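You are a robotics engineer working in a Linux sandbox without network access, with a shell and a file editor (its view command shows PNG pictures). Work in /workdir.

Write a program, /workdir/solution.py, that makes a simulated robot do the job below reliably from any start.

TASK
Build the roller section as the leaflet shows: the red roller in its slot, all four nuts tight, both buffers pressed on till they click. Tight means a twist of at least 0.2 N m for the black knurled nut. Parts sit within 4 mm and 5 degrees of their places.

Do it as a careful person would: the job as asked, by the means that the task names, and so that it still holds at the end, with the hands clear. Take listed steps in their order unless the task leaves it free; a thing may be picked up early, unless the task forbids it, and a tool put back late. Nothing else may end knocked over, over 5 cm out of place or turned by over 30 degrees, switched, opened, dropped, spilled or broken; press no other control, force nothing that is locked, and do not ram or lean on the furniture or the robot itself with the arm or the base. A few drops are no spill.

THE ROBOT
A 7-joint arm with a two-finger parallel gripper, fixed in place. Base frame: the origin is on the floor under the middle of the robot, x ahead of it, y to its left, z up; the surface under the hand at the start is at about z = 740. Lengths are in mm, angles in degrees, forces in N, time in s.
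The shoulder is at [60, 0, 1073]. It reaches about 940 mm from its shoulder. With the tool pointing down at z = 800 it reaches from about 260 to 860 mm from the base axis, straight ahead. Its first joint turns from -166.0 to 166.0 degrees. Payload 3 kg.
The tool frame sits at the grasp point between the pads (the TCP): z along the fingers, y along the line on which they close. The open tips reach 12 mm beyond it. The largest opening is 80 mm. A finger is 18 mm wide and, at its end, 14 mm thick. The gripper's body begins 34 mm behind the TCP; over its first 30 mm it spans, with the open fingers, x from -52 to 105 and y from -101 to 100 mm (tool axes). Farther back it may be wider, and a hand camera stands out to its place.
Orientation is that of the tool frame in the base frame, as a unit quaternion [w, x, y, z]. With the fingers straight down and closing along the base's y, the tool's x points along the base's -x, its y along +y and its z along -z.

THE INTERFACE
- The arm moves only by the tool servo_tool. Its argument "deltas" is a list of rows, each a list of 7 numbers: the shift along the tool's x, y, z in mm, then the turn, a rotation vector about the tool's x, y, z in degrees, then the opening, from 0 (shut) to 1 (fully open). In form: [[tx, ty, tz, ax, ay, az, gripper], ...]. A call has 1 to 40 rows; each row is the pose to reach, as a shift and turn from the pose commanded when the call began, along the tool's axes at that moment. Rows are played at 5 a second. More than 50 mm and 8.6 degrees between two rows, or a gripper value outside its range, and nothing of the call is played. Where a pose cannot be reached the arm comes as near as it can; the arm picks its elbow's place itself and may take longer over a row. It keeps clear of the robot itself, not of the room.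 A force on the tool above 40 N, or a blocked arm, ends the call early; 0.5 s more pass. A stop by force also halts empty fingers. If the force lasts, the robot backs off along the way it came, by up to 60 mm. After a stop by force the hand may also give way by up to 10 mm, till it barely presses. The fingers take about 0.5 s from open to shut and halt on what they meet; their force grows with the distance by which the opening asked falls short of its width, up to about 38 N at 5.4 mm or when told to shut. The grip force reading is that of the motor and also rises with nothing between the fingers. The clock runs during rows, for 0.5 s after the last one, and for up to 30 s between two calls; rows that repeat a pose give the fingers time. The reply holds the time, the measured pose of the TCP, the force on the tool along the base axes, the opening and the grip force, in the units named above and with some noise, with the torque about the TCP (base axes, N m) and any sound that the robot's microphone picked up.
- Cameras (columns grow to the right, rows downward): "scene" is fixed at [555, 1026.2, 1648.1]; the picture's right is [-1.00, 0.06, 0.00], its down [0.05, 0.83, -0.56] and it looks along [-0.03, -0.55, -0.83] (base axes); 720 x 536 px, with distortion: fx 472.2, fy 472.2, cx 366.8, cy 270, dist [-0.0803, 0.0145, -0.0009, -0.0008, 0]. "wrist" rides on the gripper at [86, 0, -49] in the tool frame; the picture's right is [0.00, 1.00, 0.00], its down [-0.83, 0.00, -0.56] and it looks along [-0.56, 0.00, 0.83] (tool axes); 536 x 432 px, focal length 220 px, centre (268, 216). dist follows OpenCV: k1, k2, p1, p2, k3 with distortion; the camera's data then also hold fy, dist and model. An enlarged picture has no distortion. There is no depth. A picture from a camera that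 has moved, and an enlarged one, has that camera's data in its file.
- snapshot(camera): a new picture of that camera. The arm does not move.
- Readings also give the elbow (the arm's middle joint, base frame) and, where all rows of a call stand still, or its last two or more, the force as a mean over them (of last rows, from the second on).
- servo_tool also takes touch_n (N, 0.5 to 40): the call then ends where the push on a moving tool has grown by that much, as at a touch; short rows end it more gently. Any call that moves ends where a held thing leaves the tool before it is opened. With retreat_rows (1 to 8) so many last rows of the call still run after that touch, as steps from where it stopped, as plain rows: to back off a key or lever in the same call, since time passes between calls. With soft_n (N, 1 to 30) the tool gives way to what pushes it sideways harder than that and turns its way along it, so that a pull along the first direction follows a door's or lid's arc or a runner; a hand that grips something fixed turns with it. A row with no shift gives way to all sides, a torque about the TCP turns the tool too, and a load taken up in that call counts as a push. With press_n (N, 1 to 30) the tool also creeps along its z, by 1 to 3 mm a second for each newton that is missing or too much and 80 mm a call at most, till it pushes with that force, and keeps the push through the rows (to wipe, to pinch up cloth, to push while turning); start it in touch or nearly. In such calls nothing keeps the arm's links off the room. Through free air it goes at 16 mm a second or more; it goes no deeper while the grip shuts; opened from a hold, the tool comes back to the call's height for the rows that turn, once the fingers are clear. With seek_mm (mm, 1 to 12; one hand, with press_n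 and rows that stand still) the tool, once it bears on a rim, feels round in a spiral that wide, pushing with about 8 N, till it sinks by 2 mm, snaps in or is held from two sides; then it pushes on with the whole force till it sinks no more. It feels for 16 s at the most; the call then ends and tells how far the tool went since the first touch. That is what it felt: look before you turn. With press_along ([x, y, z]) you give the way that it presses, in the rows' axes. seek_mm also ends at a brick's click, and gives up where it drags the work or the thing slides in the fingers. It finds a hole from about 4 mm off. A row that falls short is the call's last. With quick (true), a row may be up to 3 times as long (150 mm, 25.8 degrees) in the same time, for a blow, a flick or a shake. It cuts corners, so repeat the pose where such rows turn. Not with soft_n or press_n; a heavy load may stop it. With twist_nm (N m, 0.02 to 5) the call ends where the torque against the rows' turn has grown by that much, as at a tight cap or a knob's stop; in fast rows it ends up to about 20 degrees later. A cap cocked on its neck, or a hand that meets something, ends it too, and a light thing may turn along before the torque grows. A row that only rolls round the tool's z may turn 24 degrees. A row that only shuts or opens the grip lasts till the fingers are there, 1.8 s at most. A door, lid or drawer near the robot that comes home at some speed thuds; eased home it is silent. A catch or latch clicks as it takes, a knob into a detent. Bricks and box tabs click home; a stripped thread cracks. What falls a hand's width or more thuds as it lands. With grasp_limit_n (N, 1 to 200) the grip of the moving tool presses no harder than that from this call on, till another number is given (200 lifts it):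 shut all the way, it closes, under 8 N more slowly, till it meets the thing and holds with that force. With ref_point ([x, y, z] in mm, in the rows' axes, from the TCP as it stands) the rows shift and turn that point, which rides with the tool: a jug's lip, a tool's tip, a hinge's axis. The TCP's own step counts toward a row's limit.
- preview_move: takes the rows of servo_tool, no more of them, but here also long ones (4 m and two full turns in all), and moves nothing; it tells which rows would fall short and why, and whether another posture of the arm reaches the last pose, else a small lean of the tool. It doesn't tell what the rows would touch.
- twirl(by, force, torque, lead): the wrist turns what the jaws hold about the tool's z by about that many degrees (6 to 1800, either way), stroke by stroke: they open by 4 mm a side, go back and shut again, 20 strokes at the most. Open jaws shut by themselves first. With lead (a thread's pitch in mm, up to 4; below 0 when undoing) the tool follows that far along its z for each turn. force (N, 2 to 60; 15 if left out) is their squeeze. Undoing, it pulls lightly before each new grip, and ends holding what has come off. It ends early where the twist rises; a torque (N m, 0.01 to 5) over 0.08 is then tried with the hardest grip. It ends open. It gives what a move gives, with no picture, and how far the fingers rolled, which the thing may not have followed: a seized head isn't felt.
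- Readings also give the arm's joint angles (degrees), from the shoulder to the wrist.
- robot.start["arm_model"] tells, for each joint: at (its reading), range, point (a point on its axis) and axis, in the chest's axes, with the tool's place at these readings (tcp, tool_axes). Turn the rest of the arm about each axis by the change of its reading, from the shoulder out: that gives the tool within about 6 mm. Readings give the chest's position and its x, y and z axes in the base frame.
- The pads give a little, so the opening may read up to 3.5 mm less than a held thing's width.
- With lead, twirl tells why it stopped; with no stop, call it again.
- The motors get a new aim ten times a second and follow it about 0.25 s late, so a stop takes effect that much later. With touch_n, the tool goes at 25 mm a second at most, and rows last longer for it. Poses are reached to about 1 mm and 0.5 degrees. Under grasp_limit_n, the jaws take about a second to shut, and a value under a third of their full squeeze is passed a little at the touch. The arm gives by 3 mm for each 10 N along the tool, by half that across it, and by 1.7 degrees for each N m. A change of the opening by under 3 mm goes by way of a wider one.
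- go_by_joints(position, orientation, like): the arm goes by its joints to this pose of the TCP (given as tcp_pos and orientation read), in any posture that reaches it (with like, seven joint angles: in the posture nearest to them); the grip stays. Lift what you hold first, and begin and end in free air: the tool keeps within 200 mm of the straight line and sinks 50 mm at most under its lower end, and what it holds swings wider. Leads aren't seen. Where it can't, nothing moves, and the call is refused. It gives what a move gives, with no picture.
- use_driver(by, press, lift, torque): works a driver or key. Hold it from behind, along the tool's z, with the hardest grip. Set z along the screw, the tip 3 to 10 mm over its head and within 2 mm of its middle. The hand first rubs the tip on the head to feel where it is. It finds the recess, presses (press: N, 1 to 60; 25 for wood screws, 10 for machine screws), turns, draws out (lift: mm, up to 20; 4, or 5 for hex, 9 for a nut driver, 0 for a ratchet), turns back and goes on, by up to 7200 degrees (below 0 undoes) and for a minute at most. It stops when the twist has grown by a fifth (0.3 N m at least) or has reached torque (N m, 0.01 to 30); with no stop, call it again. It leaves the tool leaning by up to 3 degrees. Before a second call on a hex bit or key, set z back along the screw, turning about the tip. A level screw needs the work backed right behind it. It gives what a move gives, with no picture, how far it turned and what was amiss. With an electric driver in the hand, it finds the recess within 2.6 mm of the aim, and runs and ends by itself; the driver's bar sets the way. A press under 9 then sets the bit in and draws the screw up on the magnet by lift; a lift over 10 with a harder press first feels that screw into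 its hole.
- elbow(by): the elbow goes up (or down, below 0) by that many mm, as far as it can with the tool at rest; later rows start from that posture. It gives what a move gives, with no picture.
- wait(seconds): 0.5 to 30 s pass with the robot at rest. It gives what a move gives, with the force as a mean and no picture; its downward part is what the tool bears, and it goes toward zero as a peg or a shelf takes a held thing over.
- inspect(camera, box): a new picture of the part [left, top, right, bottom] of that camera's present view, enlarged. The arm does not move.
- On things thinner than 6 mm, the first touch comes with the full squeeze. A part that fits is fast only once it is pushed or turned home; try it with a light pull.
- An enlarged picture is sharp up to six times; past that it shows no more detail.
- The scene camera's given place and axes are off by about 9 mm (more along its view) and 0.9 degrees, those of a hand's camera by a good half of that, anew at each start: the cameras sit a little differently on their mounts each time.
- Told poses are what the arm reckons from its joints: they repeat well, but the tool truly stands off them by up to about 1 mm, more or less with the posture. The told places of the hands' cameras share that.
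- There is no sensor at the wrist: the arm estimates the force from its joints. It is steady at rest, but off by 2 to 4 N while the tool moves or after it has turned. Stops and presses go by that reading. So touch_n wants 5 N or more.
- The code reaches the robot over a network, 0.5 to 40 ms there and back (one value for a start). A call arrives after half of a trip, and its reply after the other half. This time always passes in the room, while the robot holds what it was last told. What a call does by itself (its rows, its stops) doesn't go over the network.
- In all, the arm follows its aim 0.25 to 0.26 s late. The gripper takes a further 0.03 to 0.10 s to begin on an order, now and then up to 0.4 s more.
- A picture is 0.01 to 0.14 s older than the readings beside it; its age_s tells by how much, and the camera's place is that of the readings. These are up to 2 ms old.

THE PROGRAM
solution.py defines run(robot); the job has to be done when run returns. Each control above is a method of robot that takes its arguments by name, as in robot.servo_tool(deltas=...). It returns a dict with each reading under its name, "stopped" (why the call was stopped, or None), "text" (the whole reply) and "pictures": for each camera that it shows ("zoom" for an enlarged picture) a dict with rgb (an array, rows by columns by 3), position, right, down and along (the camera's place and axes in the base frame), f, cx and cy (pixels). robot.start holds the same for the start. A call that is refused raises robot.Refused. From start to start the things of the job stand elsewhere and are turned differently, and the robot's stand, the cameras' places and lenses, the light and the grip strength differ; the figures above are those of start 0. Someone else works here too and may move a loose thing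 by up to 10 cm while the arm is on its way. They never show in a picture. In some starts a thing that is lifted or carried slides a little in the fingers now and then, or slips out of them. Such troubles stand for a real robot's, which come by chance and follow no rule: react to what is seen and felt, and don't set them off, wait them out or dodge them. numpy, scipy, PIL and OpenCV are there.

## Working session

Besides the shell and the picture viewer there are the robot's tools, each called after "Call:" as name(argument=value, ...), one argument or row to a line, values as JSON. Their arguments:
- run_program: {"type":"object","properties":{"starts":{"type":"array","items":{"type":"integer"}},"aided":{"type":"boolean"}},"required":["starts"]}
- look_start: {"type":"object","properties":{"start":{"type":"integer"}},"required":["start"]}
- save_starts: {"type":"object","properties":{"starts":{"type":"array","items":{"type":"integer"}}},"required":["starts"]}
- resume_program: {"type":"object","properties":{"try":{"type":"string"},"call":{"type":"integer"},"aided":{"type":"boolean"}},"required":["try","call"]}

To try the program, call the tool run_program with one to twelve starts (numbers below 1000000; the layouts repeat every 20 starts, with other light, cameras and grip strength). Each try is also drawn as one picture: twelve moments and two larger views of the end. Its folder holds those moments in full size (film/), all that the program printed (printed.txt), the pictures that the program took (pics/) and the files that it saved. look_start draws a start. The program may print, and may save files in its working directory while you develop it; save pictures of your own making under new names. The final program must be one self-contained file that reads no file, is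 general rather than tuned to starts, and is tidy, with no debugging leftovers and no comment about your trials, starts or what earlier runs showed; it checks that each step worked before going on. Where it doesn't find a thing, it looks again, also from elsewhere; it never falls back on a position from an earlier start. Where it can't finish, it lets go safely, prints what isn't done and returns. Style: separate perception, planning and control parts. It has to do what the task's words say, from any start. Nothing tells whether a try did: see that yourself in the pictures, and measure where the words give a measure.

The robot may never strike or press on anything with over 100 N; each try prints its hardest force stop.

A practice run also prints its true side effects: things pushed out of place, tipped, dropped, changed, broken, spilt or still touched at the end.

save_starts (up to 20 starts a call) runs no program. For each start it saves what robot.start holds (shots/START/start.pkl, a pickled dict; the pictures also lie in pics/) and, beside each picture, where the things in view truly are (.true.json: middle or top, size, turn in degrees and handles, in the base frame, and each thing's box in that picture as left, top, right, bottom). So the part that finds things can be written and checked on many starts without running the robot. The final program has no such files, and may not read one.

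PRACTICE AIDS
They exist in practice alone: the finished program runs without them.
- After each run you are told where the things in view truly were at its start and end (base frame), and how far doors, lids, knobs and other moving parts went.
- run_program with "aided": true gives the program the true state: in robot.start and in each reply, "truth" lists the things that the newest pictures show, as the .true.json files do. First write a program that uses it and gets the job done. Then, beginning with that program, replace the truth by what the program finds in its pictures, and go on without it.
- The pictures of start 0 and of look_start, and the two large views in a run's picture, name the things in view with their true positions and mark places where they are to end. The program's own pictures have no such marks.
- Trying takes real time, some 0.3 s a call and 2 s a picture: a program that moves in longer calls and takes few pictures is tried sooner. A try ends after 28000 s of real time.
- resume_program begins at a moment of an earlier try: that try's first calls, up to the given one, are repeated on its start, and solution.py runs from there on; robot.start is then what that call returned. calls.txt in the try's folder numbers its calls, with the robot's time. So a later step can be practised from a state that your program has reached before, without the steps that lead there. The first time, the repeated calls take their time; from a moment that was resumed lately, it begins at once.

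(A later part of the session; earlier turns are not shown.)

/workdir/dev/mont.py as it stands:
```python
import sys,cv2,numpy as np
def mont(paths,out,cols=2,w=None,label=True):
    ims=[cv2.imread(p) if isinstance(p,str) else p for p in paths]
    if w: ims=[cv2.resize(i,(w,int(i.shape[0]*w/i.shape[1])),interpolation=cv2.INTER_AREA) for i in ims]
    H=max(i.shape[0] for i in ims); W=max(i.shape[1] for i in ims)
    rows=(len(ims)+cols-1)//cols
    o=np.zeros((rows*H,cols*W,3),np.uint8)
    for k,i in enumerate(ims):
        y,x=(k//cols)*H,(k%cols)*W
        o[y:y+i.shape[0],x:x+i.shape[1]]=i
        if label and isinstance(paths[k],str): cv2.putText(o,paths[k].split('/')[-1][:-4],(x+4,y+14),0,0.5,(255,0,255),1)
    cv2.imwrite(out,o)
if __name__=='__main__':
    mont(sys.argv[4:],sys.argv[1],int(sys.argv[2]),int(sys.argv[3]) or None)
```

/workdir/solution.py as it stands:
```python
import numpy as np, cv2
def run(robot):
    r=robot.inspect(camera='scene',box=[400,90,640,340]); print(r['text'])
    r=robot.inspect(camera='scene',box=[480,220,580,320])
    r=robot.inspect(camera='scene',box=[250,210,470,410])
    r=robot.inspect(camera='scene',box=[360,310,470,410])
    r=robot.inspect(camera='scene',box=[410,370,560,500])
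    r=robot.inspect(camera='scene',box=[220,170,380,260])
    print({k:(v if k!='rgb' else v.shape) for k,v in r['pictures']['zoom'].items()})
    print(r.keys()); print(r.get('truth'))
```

View /workdir/pics/a.png

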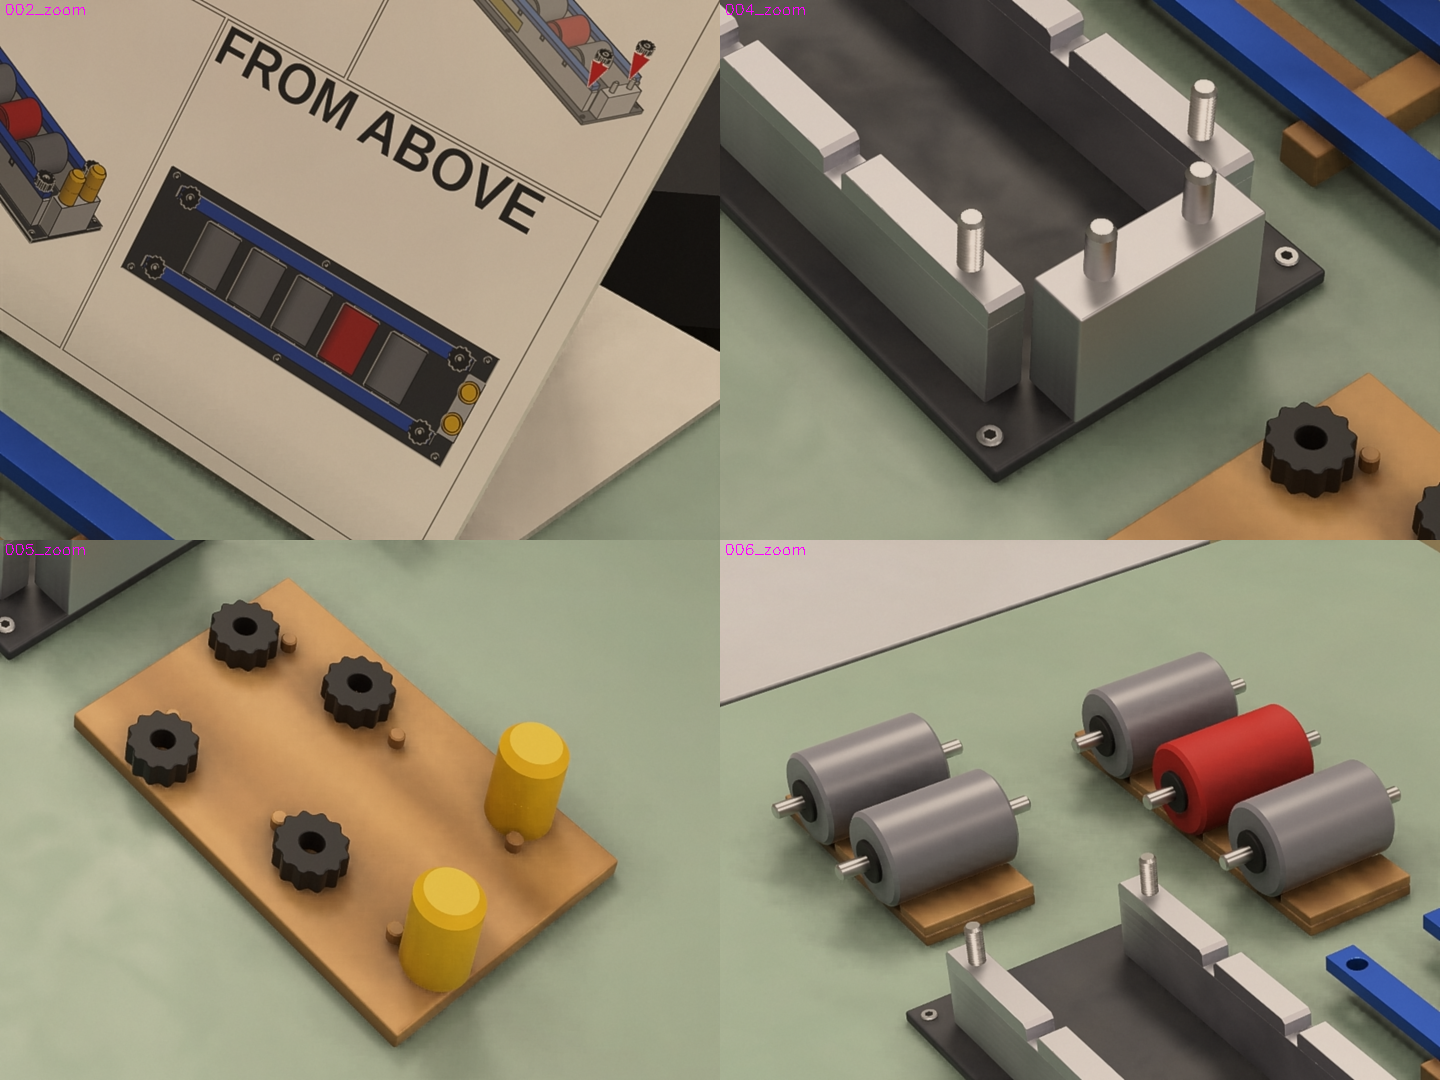

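```bash
cd /workdir; cat > dev/t1.py <<'E'
import pickle,numpy as np,json,cv2
from scipy.spatial.transform import Rotation as Rot
np.set_printoptions(precision=3,suppress=True,linewidth=200)
ims=[]
for s in range(20):
    d=pickle.load(open(f'shots/{s}/start.pkl','rb'))
    w=d['pictures']['wrist']; q=d['orientation']
    R=Rot.from_quat([*q[1:],q[0]]).as_matrix()
    print(s,R.T@(w['position']-d['tcp_pos']),R.T@w['right'],R.T@w['along'],w['f'],w['cx'],w['cy'],d['pictures']['scene'].get('dist'),d['joint angles'])
    c=d['pictures']['scene']
    t=[t for t in json.load(open(f'shots/{s}/pics/000_scene.true.json'))['things'] if t['name']=='leaflet']
    if not t: t=[{'centre':[340,220,873],'yaw':135}]
    t=t[0]; a=np.radians(t['yaw']); u=np.array([np.cos(a),np.sin(a),0]); n=np.array([np.sin(a),-np.cos(a),0])
    C=np.array(t['centre'],float); C[2]=740
    P=np.array([C+n*96-u*210,C+n*96+u*210,C+u*210+[0,0,265],C-u*210+[0,0,265]])
    Rc=np.array([c['right'],c['down'],c['along']]); X=(P-c['position'])@Rc.T
    uv=cv2.projectPoints(X,np.zeros(3),np.zeros(3),np.array([[c['f'],0,c['cx']],[0,c['fy'],c['cy']],[0,0,1]]),c['dist'])[0][:,0]
    H=cv2.getPerspectiveTransform(uv.astype('f4'),np.float32([[20,280],[400,280],[400,20],[20,20]]))
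    ims.append(cv2.warpPerspective(c['rgb'],H,(420,300))[...,::-1])
import sys; sys.path.insert(0,'dev'); from mont import mont
mont(ims,'pics/a.png',5,330)
E
python3 dev/t1.py
```

```text
0 [ 87.6  -1.2 -49.3] [-0.001  1.     0.001] [-0.563 -0.002  0.827] 219.9 268.0 216.0 [-0.08   0.015 -0.001 -0.001  0.   ] [30.2, -14.9, 0.0, 140.2, 0.0, 54.7, 30.3]
1 [ 85.797   1.672 -49.3  ] [-0.002  1.    -0.001] [-0.562 -0.001  0.827] 219.9 268.0 216.0 [-0.08   0.015 -0.001 -0.001  0.   ] [-1.1, -12.8, -7.9, 135.2, -2.1, 57.6, -7.7]
2 [ 84.6  -0.7 -49.5] [ 0.  1. -0.] [-0.564  0.     0.826] 219.9 268.0 216.0 [-0.08   0.015 -0.001 -0.001  0.   ] [10.0, -24.1, 0.7, 141.4, 0.3, 62.7, 10.6]
3 [ 87.      0.802 -49.002] [ 0.001  1.    -0.001] [-0.563  0.001  0.827] 219.9 268.0 216.0 [-0.08   0.015 -0.001 -0.001  0.   ] [68.6, -11.7, 0.4, 132.9, 0.1, 58.9, 69.0]
4 [ 86.504   1.727 -49.8  ] [ 0.001  1.    -0.   ] [-0.562  0.001  0.827] 219.9 268.0 216.0 [-0.08   0.015 -0.001 -0.001  0.   ] [26.0, -33.4, -5.4, 155.0, -3.4, 58.4, 23.4]
5 [ 83.702  -0.402 -49.268] [-0.002  1.     0.001] [-0.562 -0.002  0.827] 219.9 268.0 216.0 [-0.08   0.015 -0.001 -0.001  0.   ] [69.5, -30.2, 24.5, 153.6, 14.6, 55.1, 82.5]
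6 [ 85.5   1.1 -49.5] [ 0.  1. -0.] [-0.563  0.     0.827] 219.9 268.0 216.0 [-0.08   0.015 -0.001 -0.001  0.   ] [8.9, -28.8, 0.4, 151.3, 0.2, 57.6, 9.1]
7 [ 84.7     0.069 -49.5  ] [-0.001  1.     0.   ] [-0.564 -0.001  0.826] 219.9 268.0 216.0 [-0.08   0.015 -0.001 -0.001  0.   ] [12.0, -20.8, -46.4, 144.3, -19.1, 52.0, -20.5]
8 [ 87.4    -0.125 -49.1  ] [-0.001  1.    -0.001] [-0.562 -0.     0.827] 219.9 268.0 216.0 [-0.08   0.015 -0.001 -0.001  0.   ] [58.5, -5.1, 0.2, 119.4, 0.0, 65.7, 58.6]
9 [ 84.206  -0.863 -49.369] [-0.001  1.     0.001] [-0.563 -0.001  0.827] 219.9 268.0 216.0 [-0.08   0.015 -0.001 -0.001  0.   ] [31.3, -9.7, 0.1, 139.3, -0.1, 50.3, 31.2]
10 [ 87.097  -1.374 -49.5  ] [0.    1.    0.001] [-0.562 -0.     0.827] 219.9 268.0 216.0 [-0.08   0.015 -0.001 -0.001  0.   ] [61.4, -31.6, 1.1, 153.8, 0.7, 57.9, 62.0]
11 [ 85.502   1.428 -49.523] [0.001 1.    0.   ] [-0.563  0.001  0.826] 219.9 268.0 216.0 [-0.08   0.015 -0.001 -0.001  0.   ] [72.4, -20.5, 12.4, 140.8, 5.2, 59.2, 81.5]
12 [ 84.801   0.5   -49.47 ] [-0.001  1.    -0.001] [-0.561  0.001  0.828] 219.9 268.0 216.0 [-0.08   0.015 -0.001 -0.001  0.   ] [-2.8, -25.4, -1.0, 147.0, -0.5, 58.3, -3.5]
13 [ 87.7   1.  -49.6] [-0.002  1.    -0.   ] [-0.561 -0.001  0.828] 219.9 268.0 216.0 [-0.08   0.015 -0.001 -0.001  0.   ] [23.4, -39.1, -7.0, 153.2, -4.8, 65.7, 19.9]
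14 [ 84.597   0.669 -49.131] [-0.002  1.     0.   ] [-0.563 -0.001  0.826] 219.9 268.0 216.0 [-0.08   0.015 -0.001 -0.001  0.   ] [8.9, -29.0, 0.0, 154.7, 0.0, 54.3, 8.8]
15 [ 85.1  -1.7 -49.5] [ 0.     1.    -0.002] [-0.562  0.002  0.827] 219.9 268.0 216.0 [-0.08   0.015 -0.001 -0.001  0.   ] [59.4, -29.4, 0.8, 156.1, 0.5, 53.3, 59.9]
16 [ 81.909   0.5   -45.764] [ 0.001  1.    -0.002] [-0.561  0.002  0.827] 219.9 268.0 216.0 [-0.08   0.015 -0.001 -0.001  0.   ] [10.0, -21.9, 0.8, 139.0, 0.3, 62.8, 10.6]
17 [ 84.501  -0.533 -49.534] [-0.001  1.     0.001] [-0.562 -0.001  0.827] 219.9 268.0 216.0 [-0.08   0.015 -0.001 -0.001  0.   ] [85.4, -1.0, 0.7, 121.1, 0.1, 59.8, 85.9]
18 [ 86.701  -1.1   -49.574] [-0.     1.    -0.001] [-0.56   0.001  0.828] 219.9 268.0 216.0 [-0.08   0.015 -0.001 -0.001  0.   ] [48.1, -3.2, 0.4, 129.1, 0.0, 54.0, 48.5]
19 [ 86.396   2.073 -49.5  ] [-0.002  1.    -0.002] [-0.563  0.     0.827] 219.9 268.0 216.0 [-0.08   0.015 -0.001 -0.001  0.   ] [39.9, -7.2, 0.9, 123.5, 0.1, 63.7, 40.7]
```

View /workdir/pics/a.png

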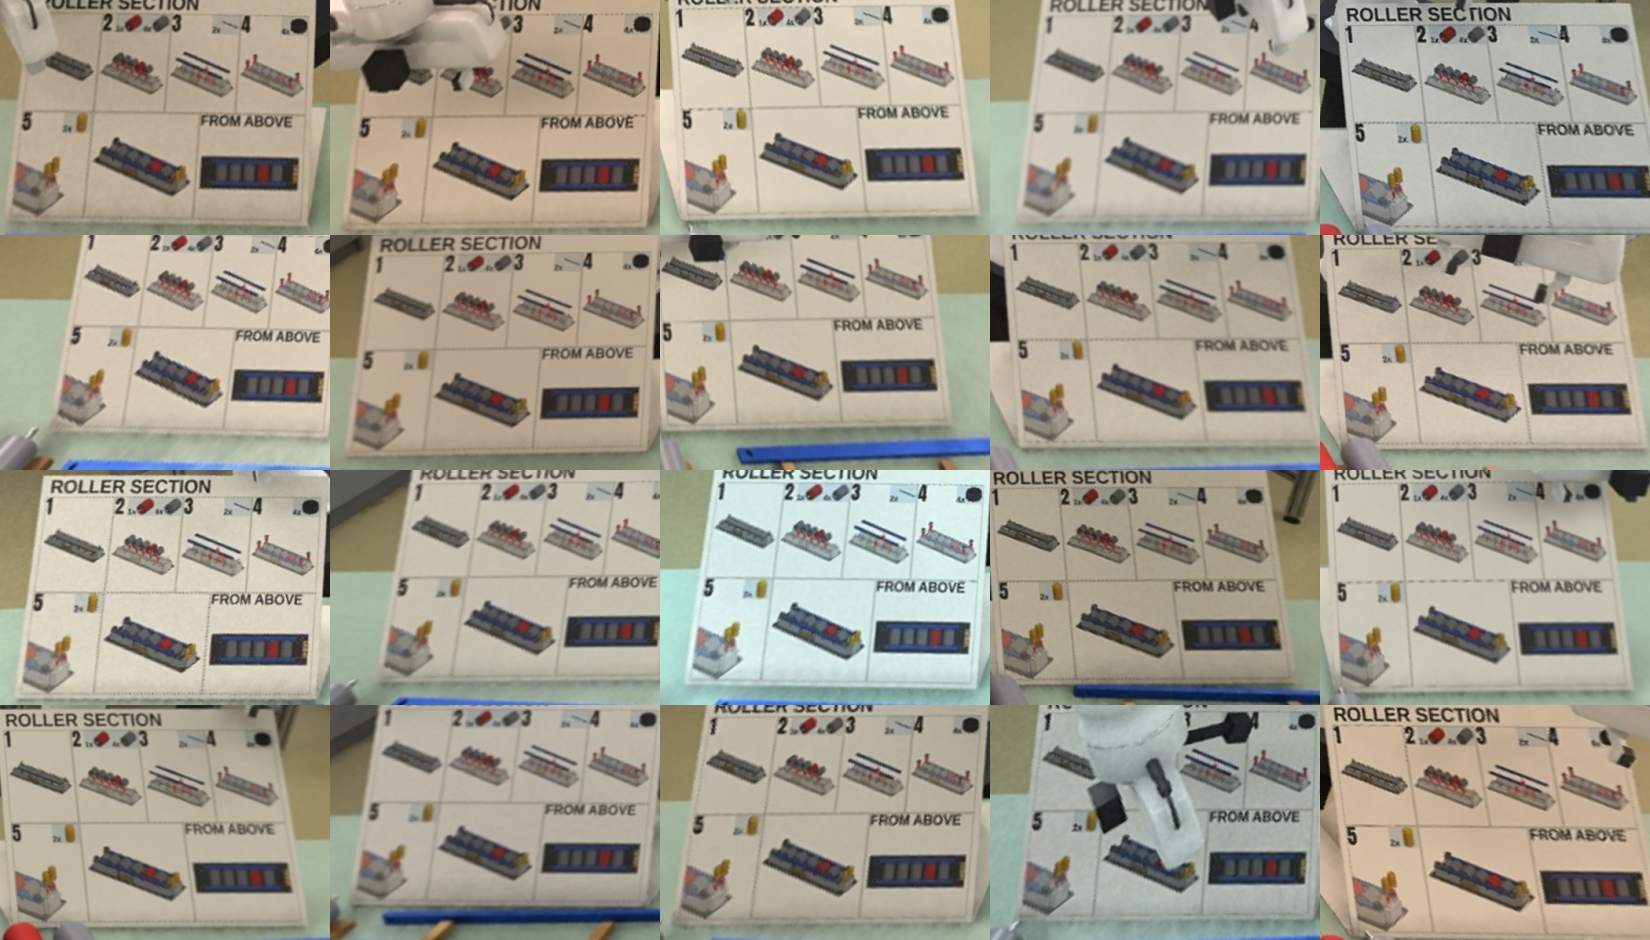

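```bash
cd /workdir; cat > dev/lib0.py <<'E'
import numpy as np, cv2, time, pickle
from scipy.spatial.transform import Rotation as Rot
np.set_printoptions(precision=2,suppress=True,linewidth=200)
Z=np.array([0,0,1.])
def rot(axis,deg): return Rot.from_rotvec(np.asarray(axis,float)*np.radians(deg)).as_matrix()
def down(yaw):
    "tool x points along heading yaw"
    x=np.array([np.cos(np.radians(yaw)),np.sin(np.radians(yaw)),0]); return np.column_stack([x,np.cross(-Z,x),-Z])
class Arm:
    def __init__(s,robot):
        s.robot=robot; s.take(robot.start); s.grip=s.r['gripper_width']/80; s.sync()
    def take(s,r):
        s.r=r; q=r['orientation']; s.p=np.array(r['tcp_pos'],float); s.R=Rot.from_quat([*q[1:],q[0]]).as_matrix(); return r
    def sync(s): s.cp,s.cR=s.p.copy(),s.R.copy()
    def rows(s,p,R,grip,step,turn):
        d=s.cR.T@(p-s.cp); w=Rot.from_matrix(s.cR.T@R).as_rotvec(degrees=True)
        n=max(1,int(np.ceil(max(np.linalg.norm(d)/step,np.linalg.norm(w)/turn))))
        return [[*(d*k/n),*(w*k/n),grip] for k in range(1,n+1)]
    def move(s,p=None,R=None,grip=None,step=40,turn=8,hold=0,say=True,**kw):
        p=s.cp if p is None else np.array(p,float); R=s.cR if R is None else R
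        if grip is not None: s.grip=grip
        rows=s.rows(p,R,min(1,s.grip),step,turn); rows+=[rows[-1]]*hold
        t=time.time()
        r=s.take(s.robot.servo_tool(deltas=[[float(x) for x in w] for w in rows],**kw))
        if say: print('move',p,'err',s.p-p,Rot.from_matrix(s.R@R.T).as_rotvec(degrees=True),'F',r['force'],'M',r['moment'],'w',r['gripper_width'],r['gripper_force'],'q',r['joint angles'],'stop',r['stopped'],'t',r['clock'],'real %.1f'%(time.time()-t),list(r.get('pictures',{})), extra(r))
        if r['stopped'] or kw: s.sync()
        else: s.cp,s.cR=p,R
        return r
def extra(r):
    return [l for l in r['text'].split('\n') if l.split(':')[0] not in ('clock','tcp_pos','orientation','force','moment','gripper_width','gripper_force','joint angles','elbow','chest position','chest axes')]
E
cat > dev/e1.py <<'E'
def run(robot):
    a=Arm(robot)
    r=a.move(a.p+[0,0,40]); print(r['text'])
    a.move([640,30,1090])
    for yaw,p in [(180,[720,-30,1000]),(180,[740,-30,900]),(180,[740,120,900]),(180,[740,-180,900]),(90,[690,-160,900]),(90,[690,140,900]),(0,[640,140,900]),(0,[640,-180,900])]:
        a.move(p,down(yaw),hold=1)
        t=time.time(); r=robot.snapshot(camera='wrist'); print(time.time()-t, r['text'])
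        w=r['pictures']['wrist']; print(a.R.T@(w['position']-a.p),a.R.T@w['along'],w['age_s'])
        t=time.time(); r=robot.inspect(camera='wrist',box=[134,20,402,236]); print(time.time()-t,r['pictures']['zoom']['rgb'].shape,r['text'])
E
cat dev/lib0.py dev/e1.py > solution.py
```

```text
(no output)
```

Call:
run_program(
  starts=[1],
)

```text
start 1: the program ran to its end; ended at 20 s after 26 calls; force stops 0; side effects: none; picture: runs/004_start1/film.png
truly, at the start (base frame, mm): grey drum roller middle [555.0, -428.0, 770.0], turned 90.0 degrees; grey drum roller middle [555.0, -292.0, 770.0], turned 90.0 degrees; grey drum roller middle [705.0, -464.0, 770.0], turned 90.0 degrees; red brake roller middle [555.0, -360.0, 770.0], turned 90.0 degrees; grey drum roller middle [705.0, -396.0, 770.0], turned 90.0 degrees; blue keeper bar middle [591.0, 23.0, 758.0], turned 87.0 degrees; blue keeper bar middle [535.0, 29.0, 758.0], turned 88.0 degrees; black knurled nut middle [754.0, 217.0, 753.0], turned 85.0 degrees; black knurled nut middle [729.0, 274.0, 753.0], turned 95.0 degrees; yellow end buffer middle [758.0, 325.0, 768.0], turned 81.0 degrees; black knurled nut middle [702.0, 206.0, 753.0], turned 91.0 degrees; black knurled nut middle [685.0, 260.0, 753.0], turned 90.0 degrees; yellow end buffer middle [692.0, 330.0, 768.0], turned 83.0 degrees; leaflet middle [392.0, -70.0, 873.0], turned 89.0 degrees
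truly, at the end (base frame, mm): grey drum roller middle [555.0, -428.0, 770.0], turned 90.0 degrees; grey drum roller middle [555.0, -292.0, 770.0], turned 90.0 degrees; grey drum roller middle [705.0, -464.0, 770.0], turned 90.0 degrees; red brake roller middle [555.0, -360.0, 770.0], turned 90.0 degrees; grey drum roller middle [705.0, -396.0, 770.0], turned 90.0 degrees; blue keeper bar middle [591.0, 23.0, 758.0], turned 87.0 degrees; blue keeper bar middle [535.0, 29.0, 758.0], turned 88.0 degrees; black knurled nut middle [754.0, 217.0, 753.0], turned 85.0 degrees; black knurled nut middle [729.0, 274.0, 753.0], turned 95.0 degrees; yellow end buffer middle [758.0, 325.0, 768.0], turned 81.0 degrees; black knurled nut middle [702.0, 206.0, 753.0], turned 91.0 degrees; black knurled nut middle [685.0, 260.0, 753.0], turned 90.0 degrees; yellow end buffer middle [692.0, 330.0, 768.0], turned 83.0 degrees; leaflet middle [412.0, -190.0, 873.0], turned 86.0 degrees
 -0.5] [0.   0.11 0.11] F [-0.6, 0.6, -0.2] M [-0.11, -0.28, -0.07] w 79.9 0.1 q [-11.1, 38.0, -4.6, 89.1, 3.5, 53.1, -16.9] stop None t 9.2 real 0.8 [] ["joints allow a turn about the tool's z of: [150.0, -210.0]"]
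0.3708231449127197 taken
[ 85.8    1.47 -49.23] [-0.56  0.    0.83] 0.045
0.30902767181396484 (432, 536, 3) 2.00 times; it has an f, cx and cy of its own
move [ 690. -160.  900.] err [ 0.1 -0.3 -0.6] [-0.08 -0.08  0.  ] F [1.2, -4.6, -1.7] M [0.41, -0.19, -0.32] w 79.9 0.0 q [4.6, 30.8, -20.9, 103.9, 14.1, 47.7, 66.9] stop None t 12.4 real 1.4 [] ["joints allow a turn about the tool's z of: [70.0, -310.0]"]
0.8088955879211426 taken
[ 87.43   0.17 -49.52] [-0.56 -0.    0.83] 0.043
0.3388791084289551 (432, 536, 3) 2.00 times; it has an f, cx and cy of its own
move [690. 140. 900.] err [ 0.2  0.  -0.5] [-0.24 -0.08  0.16] F [0.2, -4.4, -1.5] M [0.59, -0.47, -0.36] w 79.9 0.1 q [26.9, 29.3, -15.7, 105.1, 10.1, 46.8, 96.1] stop None t 14.8 real 1.2 [] ["joints allow a turn about the tool's z of: [50.0, -340.0]"]
0.4803316593170166 taken
[ 87.59   0.42 -49.67] [-0.56 -0.    0.83] 0.041
0.39458799362182617 (432, 536, 3) 2.00 times; it has an f, cx and cy of its own
move [640. 140. 900.] err [18.1  0.6  0.1] [ 0.   -0.23 32.77] F [0.2, -6.7, -2.9] M [0.81, -0.41, -0.38] w 79.9 0.0 q [78.5, 88.0, -92.9, 106.9, 87.4, 92.1, 118.7] stop None t 17.3 real 1.1 [] ['out of reach, approached as far as the arm can: row 9 (row 9: joint 7 at its end (1 is at the shoulder); short by 6.0 mm and 10.0 degrees)', "joints allow a turn about the tool's z of: [0.0, -330.0]"]
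0.6857273578643799 taken
[ 87.08  -0.97 -49.47] [-0.56  0.    0.83] 0.025
0.3850862979888916 (432, 536, 3) 2.00 times; it has an f, cx and cy of its own
move [ 640. -180.  900.] err [186.9  55.9   3.6] [-0.12 -0.12 32.63] F [0.5, -13.9, -3.4] M [1.38, -0.46, -0.28] w 79.9 0.0 q [24.1, 83.0, -84.2, 55.9, 81.0, 89.0, 116.0] stop stopped in row 9: the arm was blocked (upper arm on something outside); the commanded pose is now the measured one t 19.7 real 1.2 [] ["joints allow a turn about the tool's z of: [0.0, -320.0]", 'the upper arm leant on something, up to 47 N', 'hardest press of base, trunk or arm so far: 47 N', 'stops so far: 1', 'stopped in row 9: the arm was blocked (upper arm on something outside); the commanded pose is now the measured one']
0.7841436862945557 taken
[ 87.04  -6.65 -48.6 ] [-0.56 -0.    0.83] 0.037
0.3434326648712158 (432, 536, 3) 2.00 times; it has an f, cx and cy of its own
```

```bash
cd /workdir; head -32 runs/004_start1/printed.txt | cut -c1-330; ls runs/004_start1/pics | grep png | tr '\n' ' '; python3 dev/mont.py pics/a.png 3 0 runs/004_start1/pics/00[1-9]*.png
```

```text
move [ 521.1  -75.4 1095.8] err [-0.1  0.2  0.1] [0. 0. 0.] F [-1.0, 0.9, -1.4] M [-0.01, -0.28, -0.08] w 79.9 0.0 q [-1.1, -15.1, -7.7, 131.3, -2.2, 63.6, -7.6] stop None t 0.7 real 0.5 [] ["joints allow a turn about the tool's z of: [130.0, -210.0]"]
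clock: 0.7
tcp_pos: [521.0, -75.2, 1095.9]
orientation: [0.0, -0.001, 1.0, 0.0]
force: [-1.0, 0.9, -1.4]
moment: [-0.01, -0.28, -0.08]
gripper_width: 79.9
gripper_force: 0.0
joint angles: [-1.1, -15.1, -7.7, 131.3, -2.2, 63.6, -7.6]
elbow: [57.0, -11.1, 1398.9]
joints allow a turn about the tool's z of: [130.0, -210.0]
chest position: [-0.0, 0.0, 1073.0]
chest axes: [[1.0, 0.0, -0.0001], [0.0, 1.0, 0.0], [0.0001, 0.0, 1.0]]
move [ 640.   30. 1090.] err [-0.2  0.3 -0.2] [-0.11  0.23 -0.11] F [-1.5, 0.0, -0.2] M [0.0, -0.37, -0.03] w 79.9 0.0 q [4.4, 5.0, -1.4, 109.4, 0.0, 65.8, 3.0] stop None t 2.1 real 0.7 [] ["joints allow a turn about the tool's z of: [110.0, -210.0]"]
move [ 720.  -30. 1000.] err [ 0.4 -0.6 -1.1] [0.   0.11 0.  ] F [-0.7, 1.1, -0.7] M [-0.03, -0.15, -0.04] w 79.9 0.1 q [0.3, 23.3, -3.4, 97.3, 1.6, 59.5, -3.7] stop None t 3.6 real 0.6 [] ["joints allow a turn about the tool's z of: [130.0, -230.0]"]
0.59580397605896 taken
[ 85.7    1.6  -49.73] [-0.56  0.    0.83] 0.047
0.3711264133453369 (432, 536, 3) 2.00 times; it has an f, cx and cy of its own
move [740. -30. 900.] err [ 0.  -0.1 -0.6] [0.   0.11 0.  ] F [-1.7, -0.1, -0.5] M [-0.04, -0.42, -0.02] w 79.9 0.0 q [0.0, 34.0, -3.0, 95.8, 2.2, 50.3, -3.9] stop None t 5.0 real 0.5 [] ["joints allow a turn about the tool's z of: [150.0, -230.0]"]
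0.3794596195220947 taken
[ 85.7    1.4  -49.53] [-0.56  0.    0.83] 0.046
0.6364657878875732 (432, 536, 3) 2.00 times; it has an f, cx and cy of its own
move [740. 120. 900.] err [ 0.  -0.1  0.1] [-0.11  0.    0.11] F [-1.0, 1.6, -0.9] M [-0.11, -0.37, -0.08] w 79.9 0.1 q [10.6, 35.6, -0.7, 93.0, 0.4, 51.5, 9.7] stop None t 6.6 real 0.7 [] ["joints allow a turn about the tool's z of: [130.0, -240.0]"]
0.40548205375671387 taken
[ 85.7    1.67 -49.2 ] [-0.56  0.    0.83] 0.021
0.3261377811431885 (432, 536, 3) 2.00 times; it has an f, cx and cy of its own
move [ 740. -180.  900.] err [-0.3 -0.2 -0.5] [0.   0.11 0.11] F [-0.6, 0.6, -0.2] M [-0.11, -0.28, -0.07] w 79.9 0.1 q [-11.1, 38.0, -4.6, 89.1, 3.5, 53.1, -16.9] stop None t 9.2 real 0.8 [] ["joints allow a turn about the tool's z of: [150.0, -210.0]"]
0.3708231449127197 taken
[ 85.8    1.47 -49.23] [-0.56  0.    0.83] 0.045
0.30902767181396484 (432, 536, 3) 2.00 times; it has an f, cx and cy of its own
move [ 690. -160.  900.] err [ 0.1 -0.3 -0.6] [-0.08 -0.08  0.  ] F [1.2, -4.6, -1.7] M [0.41, -0.19, -0.32] w 79.9 0.0 q [4.6, 30.8, -20.9, 103.9, 14.1, 47.7, 66.9] stop None t 12.4 real 1.4 [] ["joints allow a turn about the tool's z of: [70.0, -310.0]"]
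0.8088955879211426 taken
000_scene.png 000_wrist.png 004_wrist.png 005_zoom.png 007_wrist.png 009_zoom.png 011_wrist.png 012_zoom.png 014_wrist.png 015_zoom.png 018_wrist.png 019_zoom.png 021_wrist.png 022_zoom.png 024_wrist.png 025_zoom.png 028_wrist.png 029_zoom.png 
```

View /workdir/pics/a.png

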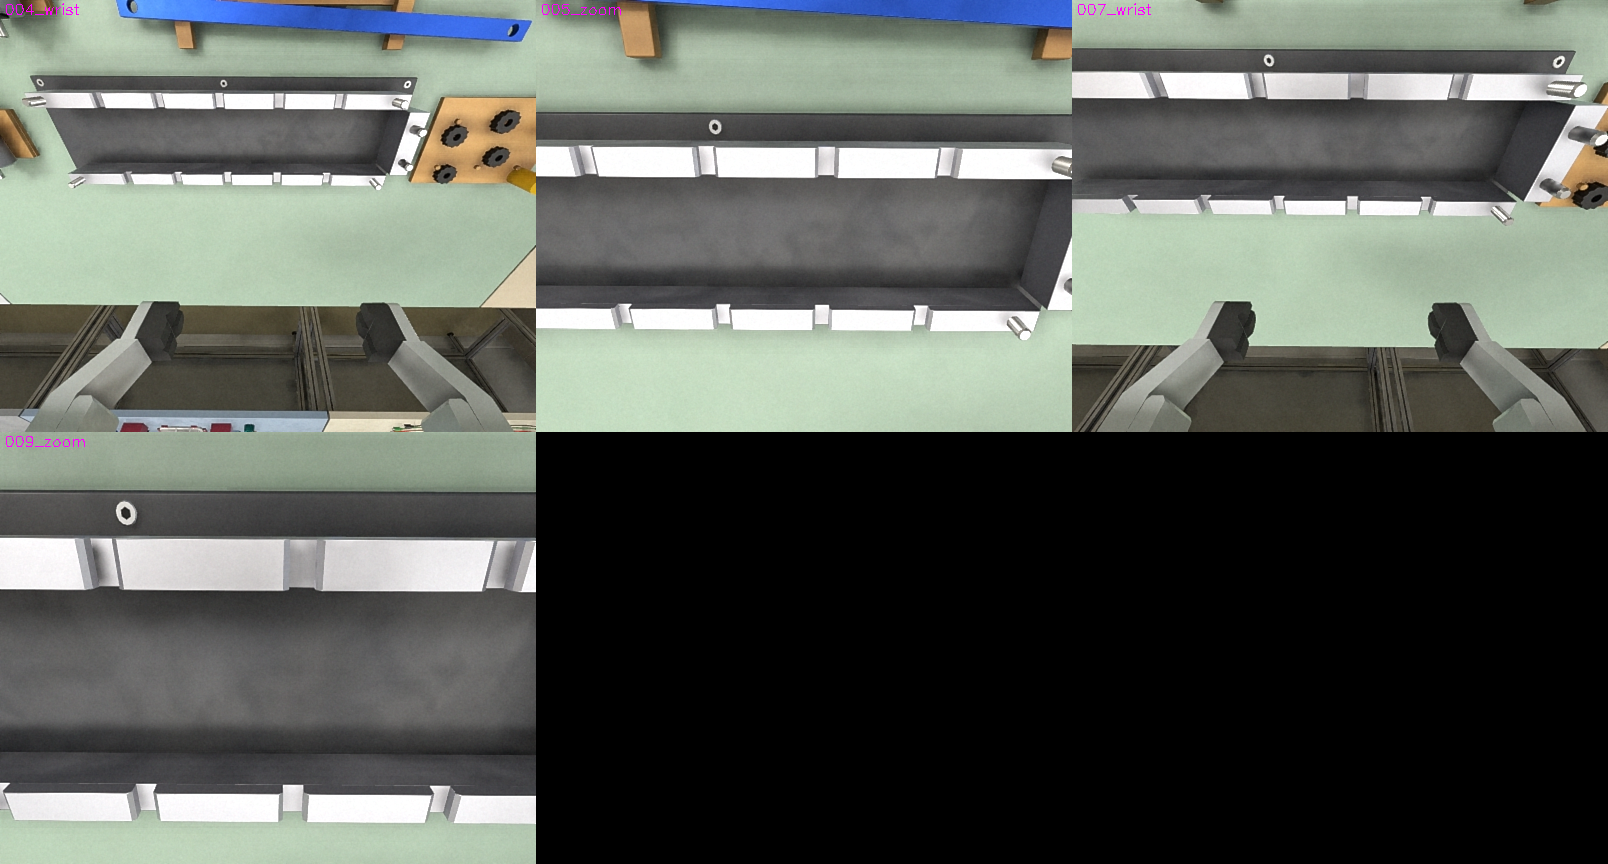

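```bash
cd /workdir; cat >> dev/lib0.py <<'E'
def proj(c,P):
    X=(np.atleast_2d(P)-c['position'])@np.array([c['right'],c['down'],c['along']]).T
    x=X[:,:2]/X[:,2:]
    if 'dist' in c:
        k1,k2,p1,p2,k3=c['dist']; r2=(x**2).sum(1,keepdims=True); a,b=x[:,:1],x[:,1:]
        x=x*(1+k1*r2+k2*r2**2)+np.hstack([2*p1*a*b+p2*(r2+2*a*a),p1*(r2+2*b*b)+2*p2*a*b])
    return x*c['f']+[c['cx'],c['cy']]
def zoom(robot,cam,c,P,mag):
    H,W=c['rgb'].shape[:2]; u,v=proj(c,P)[0]; w,h=W/mag/2,H/mag/2
    u=np.clip(u,w,W-w); v=np.clip(v,h,H-h)
    return robot.inspect(camera=cam,box=[int(u-w),int(v-h),int(u+w),int(v+h)])['pictures']['zoom']
E
cat > dev/e1.py <<'E'
def run(robot):
    a=Arm(robot); log=[]
    sc=robot.start['pictures']['scene']
    def shot(name,pts=()):
        r=robot.wait(seconds=0.5); a.take(r)
        c=robot.snapshot(camera='wrist')['pictures']['wrist']; log.append((name,a.p.copy(),a.R.copy(),c))
        for i,(P,m) in enumerate(pts): log.append((name+'_z%d'%i,a.p.copy(),a.R.copy(),zoom(robot,'wrist',c,P,m)))
    ends=[([690,-220,770],3),([690,140,770],3),([690,-40,770],3)]
    a.move([640,30,1090])
    a.move([740,-30,1000],down(180)); shot('f180',ends)
    a.move([720,-30,1000],down(90)); shot('f90',ends[1:]+[([690,-200,770],3)])
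    a.move([720,100,930],down(135)); shot('f135',[ends[1],([715,270,750],2)])
    a.move([720,-30,1000],down(270)); shot('f270',ends)
    a.move([620,-30,1080],down(360)); shot('f360',[([690,-220,770],3),([690,140,770],3),([570,-120,750],3),([570,80,750],3)])
    a.move([680,-30,1040],down(270)); a.move([680,-30,1040],down(180))
    a.move([640,-380,930],down(180)); shot('r180',[([555,-360,770],2),([705,-430,770],2)])
    log.append(('hand',a.p.copy(),a.R.copy(),zoom(robot,'scene',sc,a.p+[0,0,60],3)))
    a.move([640,-380,930],down(90)); shot('r90',[([555,-360,770],2),([705,-430,770],2)])
    log.append(('hand2',a.p.copy(),a.R.copy(),zoom(robot,'scene',sc,a.p+[0,0,60],3)))
    a.move([640,-380,1060],down(180)); a.move([480,-330,1100],down(240)); shot('leaf1')
    a.move([480,250,1100],down(130)); shot('leaf2')
    a.move([400,330,1000],down(90)@rot([0,1,0],-25)); shot('leaf3')
    log.append(('hand3',a.p.copy(),a.R.copy(),zoom(robot,'scene',sc,a.p+[0,0,60],3)))
    pickle.dump(log,open('log.pkl','wb'))
E
cat dev/lib0.py dev/e1.py > solution.py
```

```text
(no output)
```

Call:
run_program(
  starts=[1],
)

```text
start 1: the program ran to its end; ended at 48 s after 56 calls; force stops 0; side effects: none; picture: runs/005_start1/film.png
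truly, at the start (base frame, mm): grey drum roller middle [555.0, -428.0, 770.0], turned 90.0 degrees; grey drum roller middle [555.0, -292.0, 770.0], turned 90.0 degrees; grey drum roller middle [705.0, -464.0, 770.0], turned 90.0 degrees; red brake roller middle [555.0, -360.0, 770.0], turned 90.0 degrees; grey drum roller middle [705.0, -396.0, 770.0], turned 90.0 degrees; blue keeper bar middle [591.0, 23.0, 758.0], turned 87.0 degrees; blue keeper bar middle [535.0, 29.0, 758.0], turned 88.0 degrees; black knurled nut middle [754.0, 217.0, 753.0], turned 85.0 degrees; black knurled nut middle [729.0, 274.0, 753.0], turned 95.0 degrees; yellow end buffer middle [758.0, 325.0, 768.0], turned 81.0 degrees; black knurled nut middle [702.0, 206.0, 753.0], turned 91.0 degrees; black knurled nut middle [685.0, 260.0, 753.0], turned 90.0 degrees; yellow end buffer middle [692.0, 330.0, 768.0], turned 83.0 degrees; leaflet middle [392.0, -70.0, 873.0], turned 89.0 degrees
truly, at the end (base frame, mm): grey drum roller middle [555.0, -428.0, 770.0], turned 90.0 degrees; grey drum roller middle [555.0, -292.0, 770.0], turned 90.0 degrees; grey drum roller middle [705.0, -464.0, 770.0], turned 90.0 degrees; red brake roller middle [555.0, -360.0, 770.0], turned 90.0 degrees; grey drum roller middle [705.0, -396.0, 770.0], turned 90.0 degrees; blue keeper bar middle [591.0, 23.0, 758.0], turned 87.0 degrees; blue keeper bar middle [535.0, 29.0, 758.0], turned 88.0 degrees; black knurled nut middle [754.0, 217.0, 753.0], turned 85.0 degrees; black knurled nut middle [729.0, 274.0, 753.0], turned 95.0 degrees; yellow end buffer middle [758.0, 325.0, 768.0], turned 81.0 degrees; black knurled nut middle [702.0, 206.0, 753.0], turned 91.0 degrees; black knurled nut middle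 [685.0, 260.0, 753.0], turned 90.0 degrees; yellow end buffer middle [692.0, 330.0, 768.0], turned 83.0 degrees; leaflet middle [392.0, -70.0, 873.0], turned 89.0 degrees
6.4, 0.4] M [-0.45, -0.21, 0.09] w 79.9 0.1 q [-12.8, 23.6, 11.8, 97.4, -5.6, 59.5, -89.3] stop None t 15.0 real 1.0 [] ["joints allow a turn about the tool's z of: [220.0, -140.0]"]
move [ 620.  -30. 1080.] err [-0.1  0.3 -0.5] [-0.23 -0.11  0.  ] F [-2.1, 7.1, 0.6] M [-0.72, -0.15, 0.35] w 79.9 0.0 q [-22.9, 1.9, 20.1, 115.0, -0.9, 63.0, -182.4] stop None t 19.2 real 0.8 [] ["joints allow a turn about the tool's z of: [300.0, -20.0]"]
move [ 680.  -30. 1040.] err [-0.1 -0.3  0. ] [-0.24 -0.08 -0.16] F [-1.8, 5.0, 1.4] M [-0.63, -0.2, 0.28] w 79.9 0.1 q [-15.6, 14.3, 14.0, 104.8, -4.2, 61.2, -89.8] stop None t 23.5 real 0.9 [] ["joints allow a turn about the tool's z of: [210.0, -120.0]"]
move [ 680.  -30. 1040.] err [0.4 0.2 0. ] [-0.11  0.   -0.23] F [-1.6, -0.1, -1.3] M [0.03, -0.34, -0.05] w 79.9 0.1 q [-7.3, 14.2, 5.0, 104.7, -1.5, 61.2, -1.6] stop None t 26.4 real 0.8 [] ["joints allow a turn about the tool's z of: [120.0, -210.0]"]
move [ 640. -380.  930.] err [ 0.  -0.4 -0.4] [ 0.11 -0.    0.11] F [-0.2, 1.9, -0.9] M [-0.23, -0.19, -0.03] w 79.9 0.0 q [-29.5, 33.9, -4.6, 91.3, 3.2, 55.1, -35.2] stop None t 28.9 real 1.0 [] ["joints allow a turn about the tool's z of: [170.0, -200.0]"]
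move [ 640. -380.  930.] err [-0.8 -0.1 -0.2] [ 0.16 -0.   -0.4 ] F [-0.4, -3.9, -2.1] M [0.54, -0.48, -0.25] w 79.9 0.0 q [-16.9, 35.3, -20.0, 91.2, 14.0, 56.0, 49.0] stop None t 33.1 real 0.9 [] ["joints allow a turn about the tool's z of: [80.0, -290.0]"]
move [ 640. -380. 1060.] err [-1.3 -0.2 -0.3] [0.   0.   0.23] F [-0.7, 0.5, -1.2] M [0.14, -0.24, 0.03] w 79.9 0.2 q [-27.6, 26.8, -7.2, 83.0, 3.4, 70.4, -35.4] stop None t 37.3 real 0.9 [] ["joints allow a turn about the tool's z of: [160.0, -180.0]"]
move [ 480. -330. 1100.] err [-1.1  0.4 -0.3] [0.26 0.02 0.41] F [-0.8, 4.3, -0.6] M [-0.35, -0.26, 0.19] w 79.9 0.1 q [-32.5, -3.6, -5.6, 118.5, -0.2, 65.2, -98.5] stop None t 39.4 real 0.7 [] ["joints allow a turn about the tool's z of: [210.0, -110.0]"]
move [ 480.  250. 1100.] err [0.2 0.8 0. ] [-0.1   0.05 -0.16] F [-0.5, -2.4, -1.4] M [0.43, -0.45, -0.25] w 79.9 0.0 q [-29.2, -20.4, 54.9, 126.3, 18.0, 66.9, 66.9] stop None t 44.2 real 1.1 [] ["joints allow a turn about the tool's z of: [80.0, -280.0]"]
move [ 400.  330. 1000.] err [ 0.1  0.3 -0.3] [-0.24  0.04 -0.18] F [0.4, -4.2, -1.0] M [0.51, -0.35, -0.29] w 79.9 0.1 q [-49.0, -47.4, 88.7, 122.7, 26.8, 77.6, 112.3] stop None t 47.0 real 0.6 [] ["joints allow a turn about the tool's z of: [30.0, -350.0]"]
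```

```bash
cd /workdir; ls runs/005_start1; python3 -c "
import pickle,sys,cv2
sys.path.insert(0,'dev'); from mont import mont
L=pickle.load(open('runs/005_start1/log.pkl','rb'))
print([l[0] for l in L])
D={l[0]:l[3]['rgb'][...,::-1].copy() for l in L}
mont([D[k] for k in ['hand','hand2','hand3','leaf1','leaf2','leaf3']],'pics/a.png',3,600)
mont([D[k] for k in ['f180','f90','f135','f270','f360','r180','r90_z0','f135_z0','f360_z2']],'pics/b.png',3)
"
```

```text
calls.txt
film
film.png
log.pkl
pics
printed.txt
solution.py
['f180', 'f180_z0', 'f180_z1', 'f180_z2', 'f90', 'f90_z0', 'f90_z1', 'f90_z2', 'f135', 'f135_z0', 'f135_z1', 'f270', 'f270_z0', 'f270_z1', 'f270_z2', 'f360', 'f360_z0', 'f360_z1', 'f360_z2', 'f360_z3', 'r180', 'r180_z0', 'r180_z1', 'hand', 'r90', 'r90_z0', 'r90_z1', 'hand2', 'leaf1', 'leaf2', 'leaf3', 'hand3']
```

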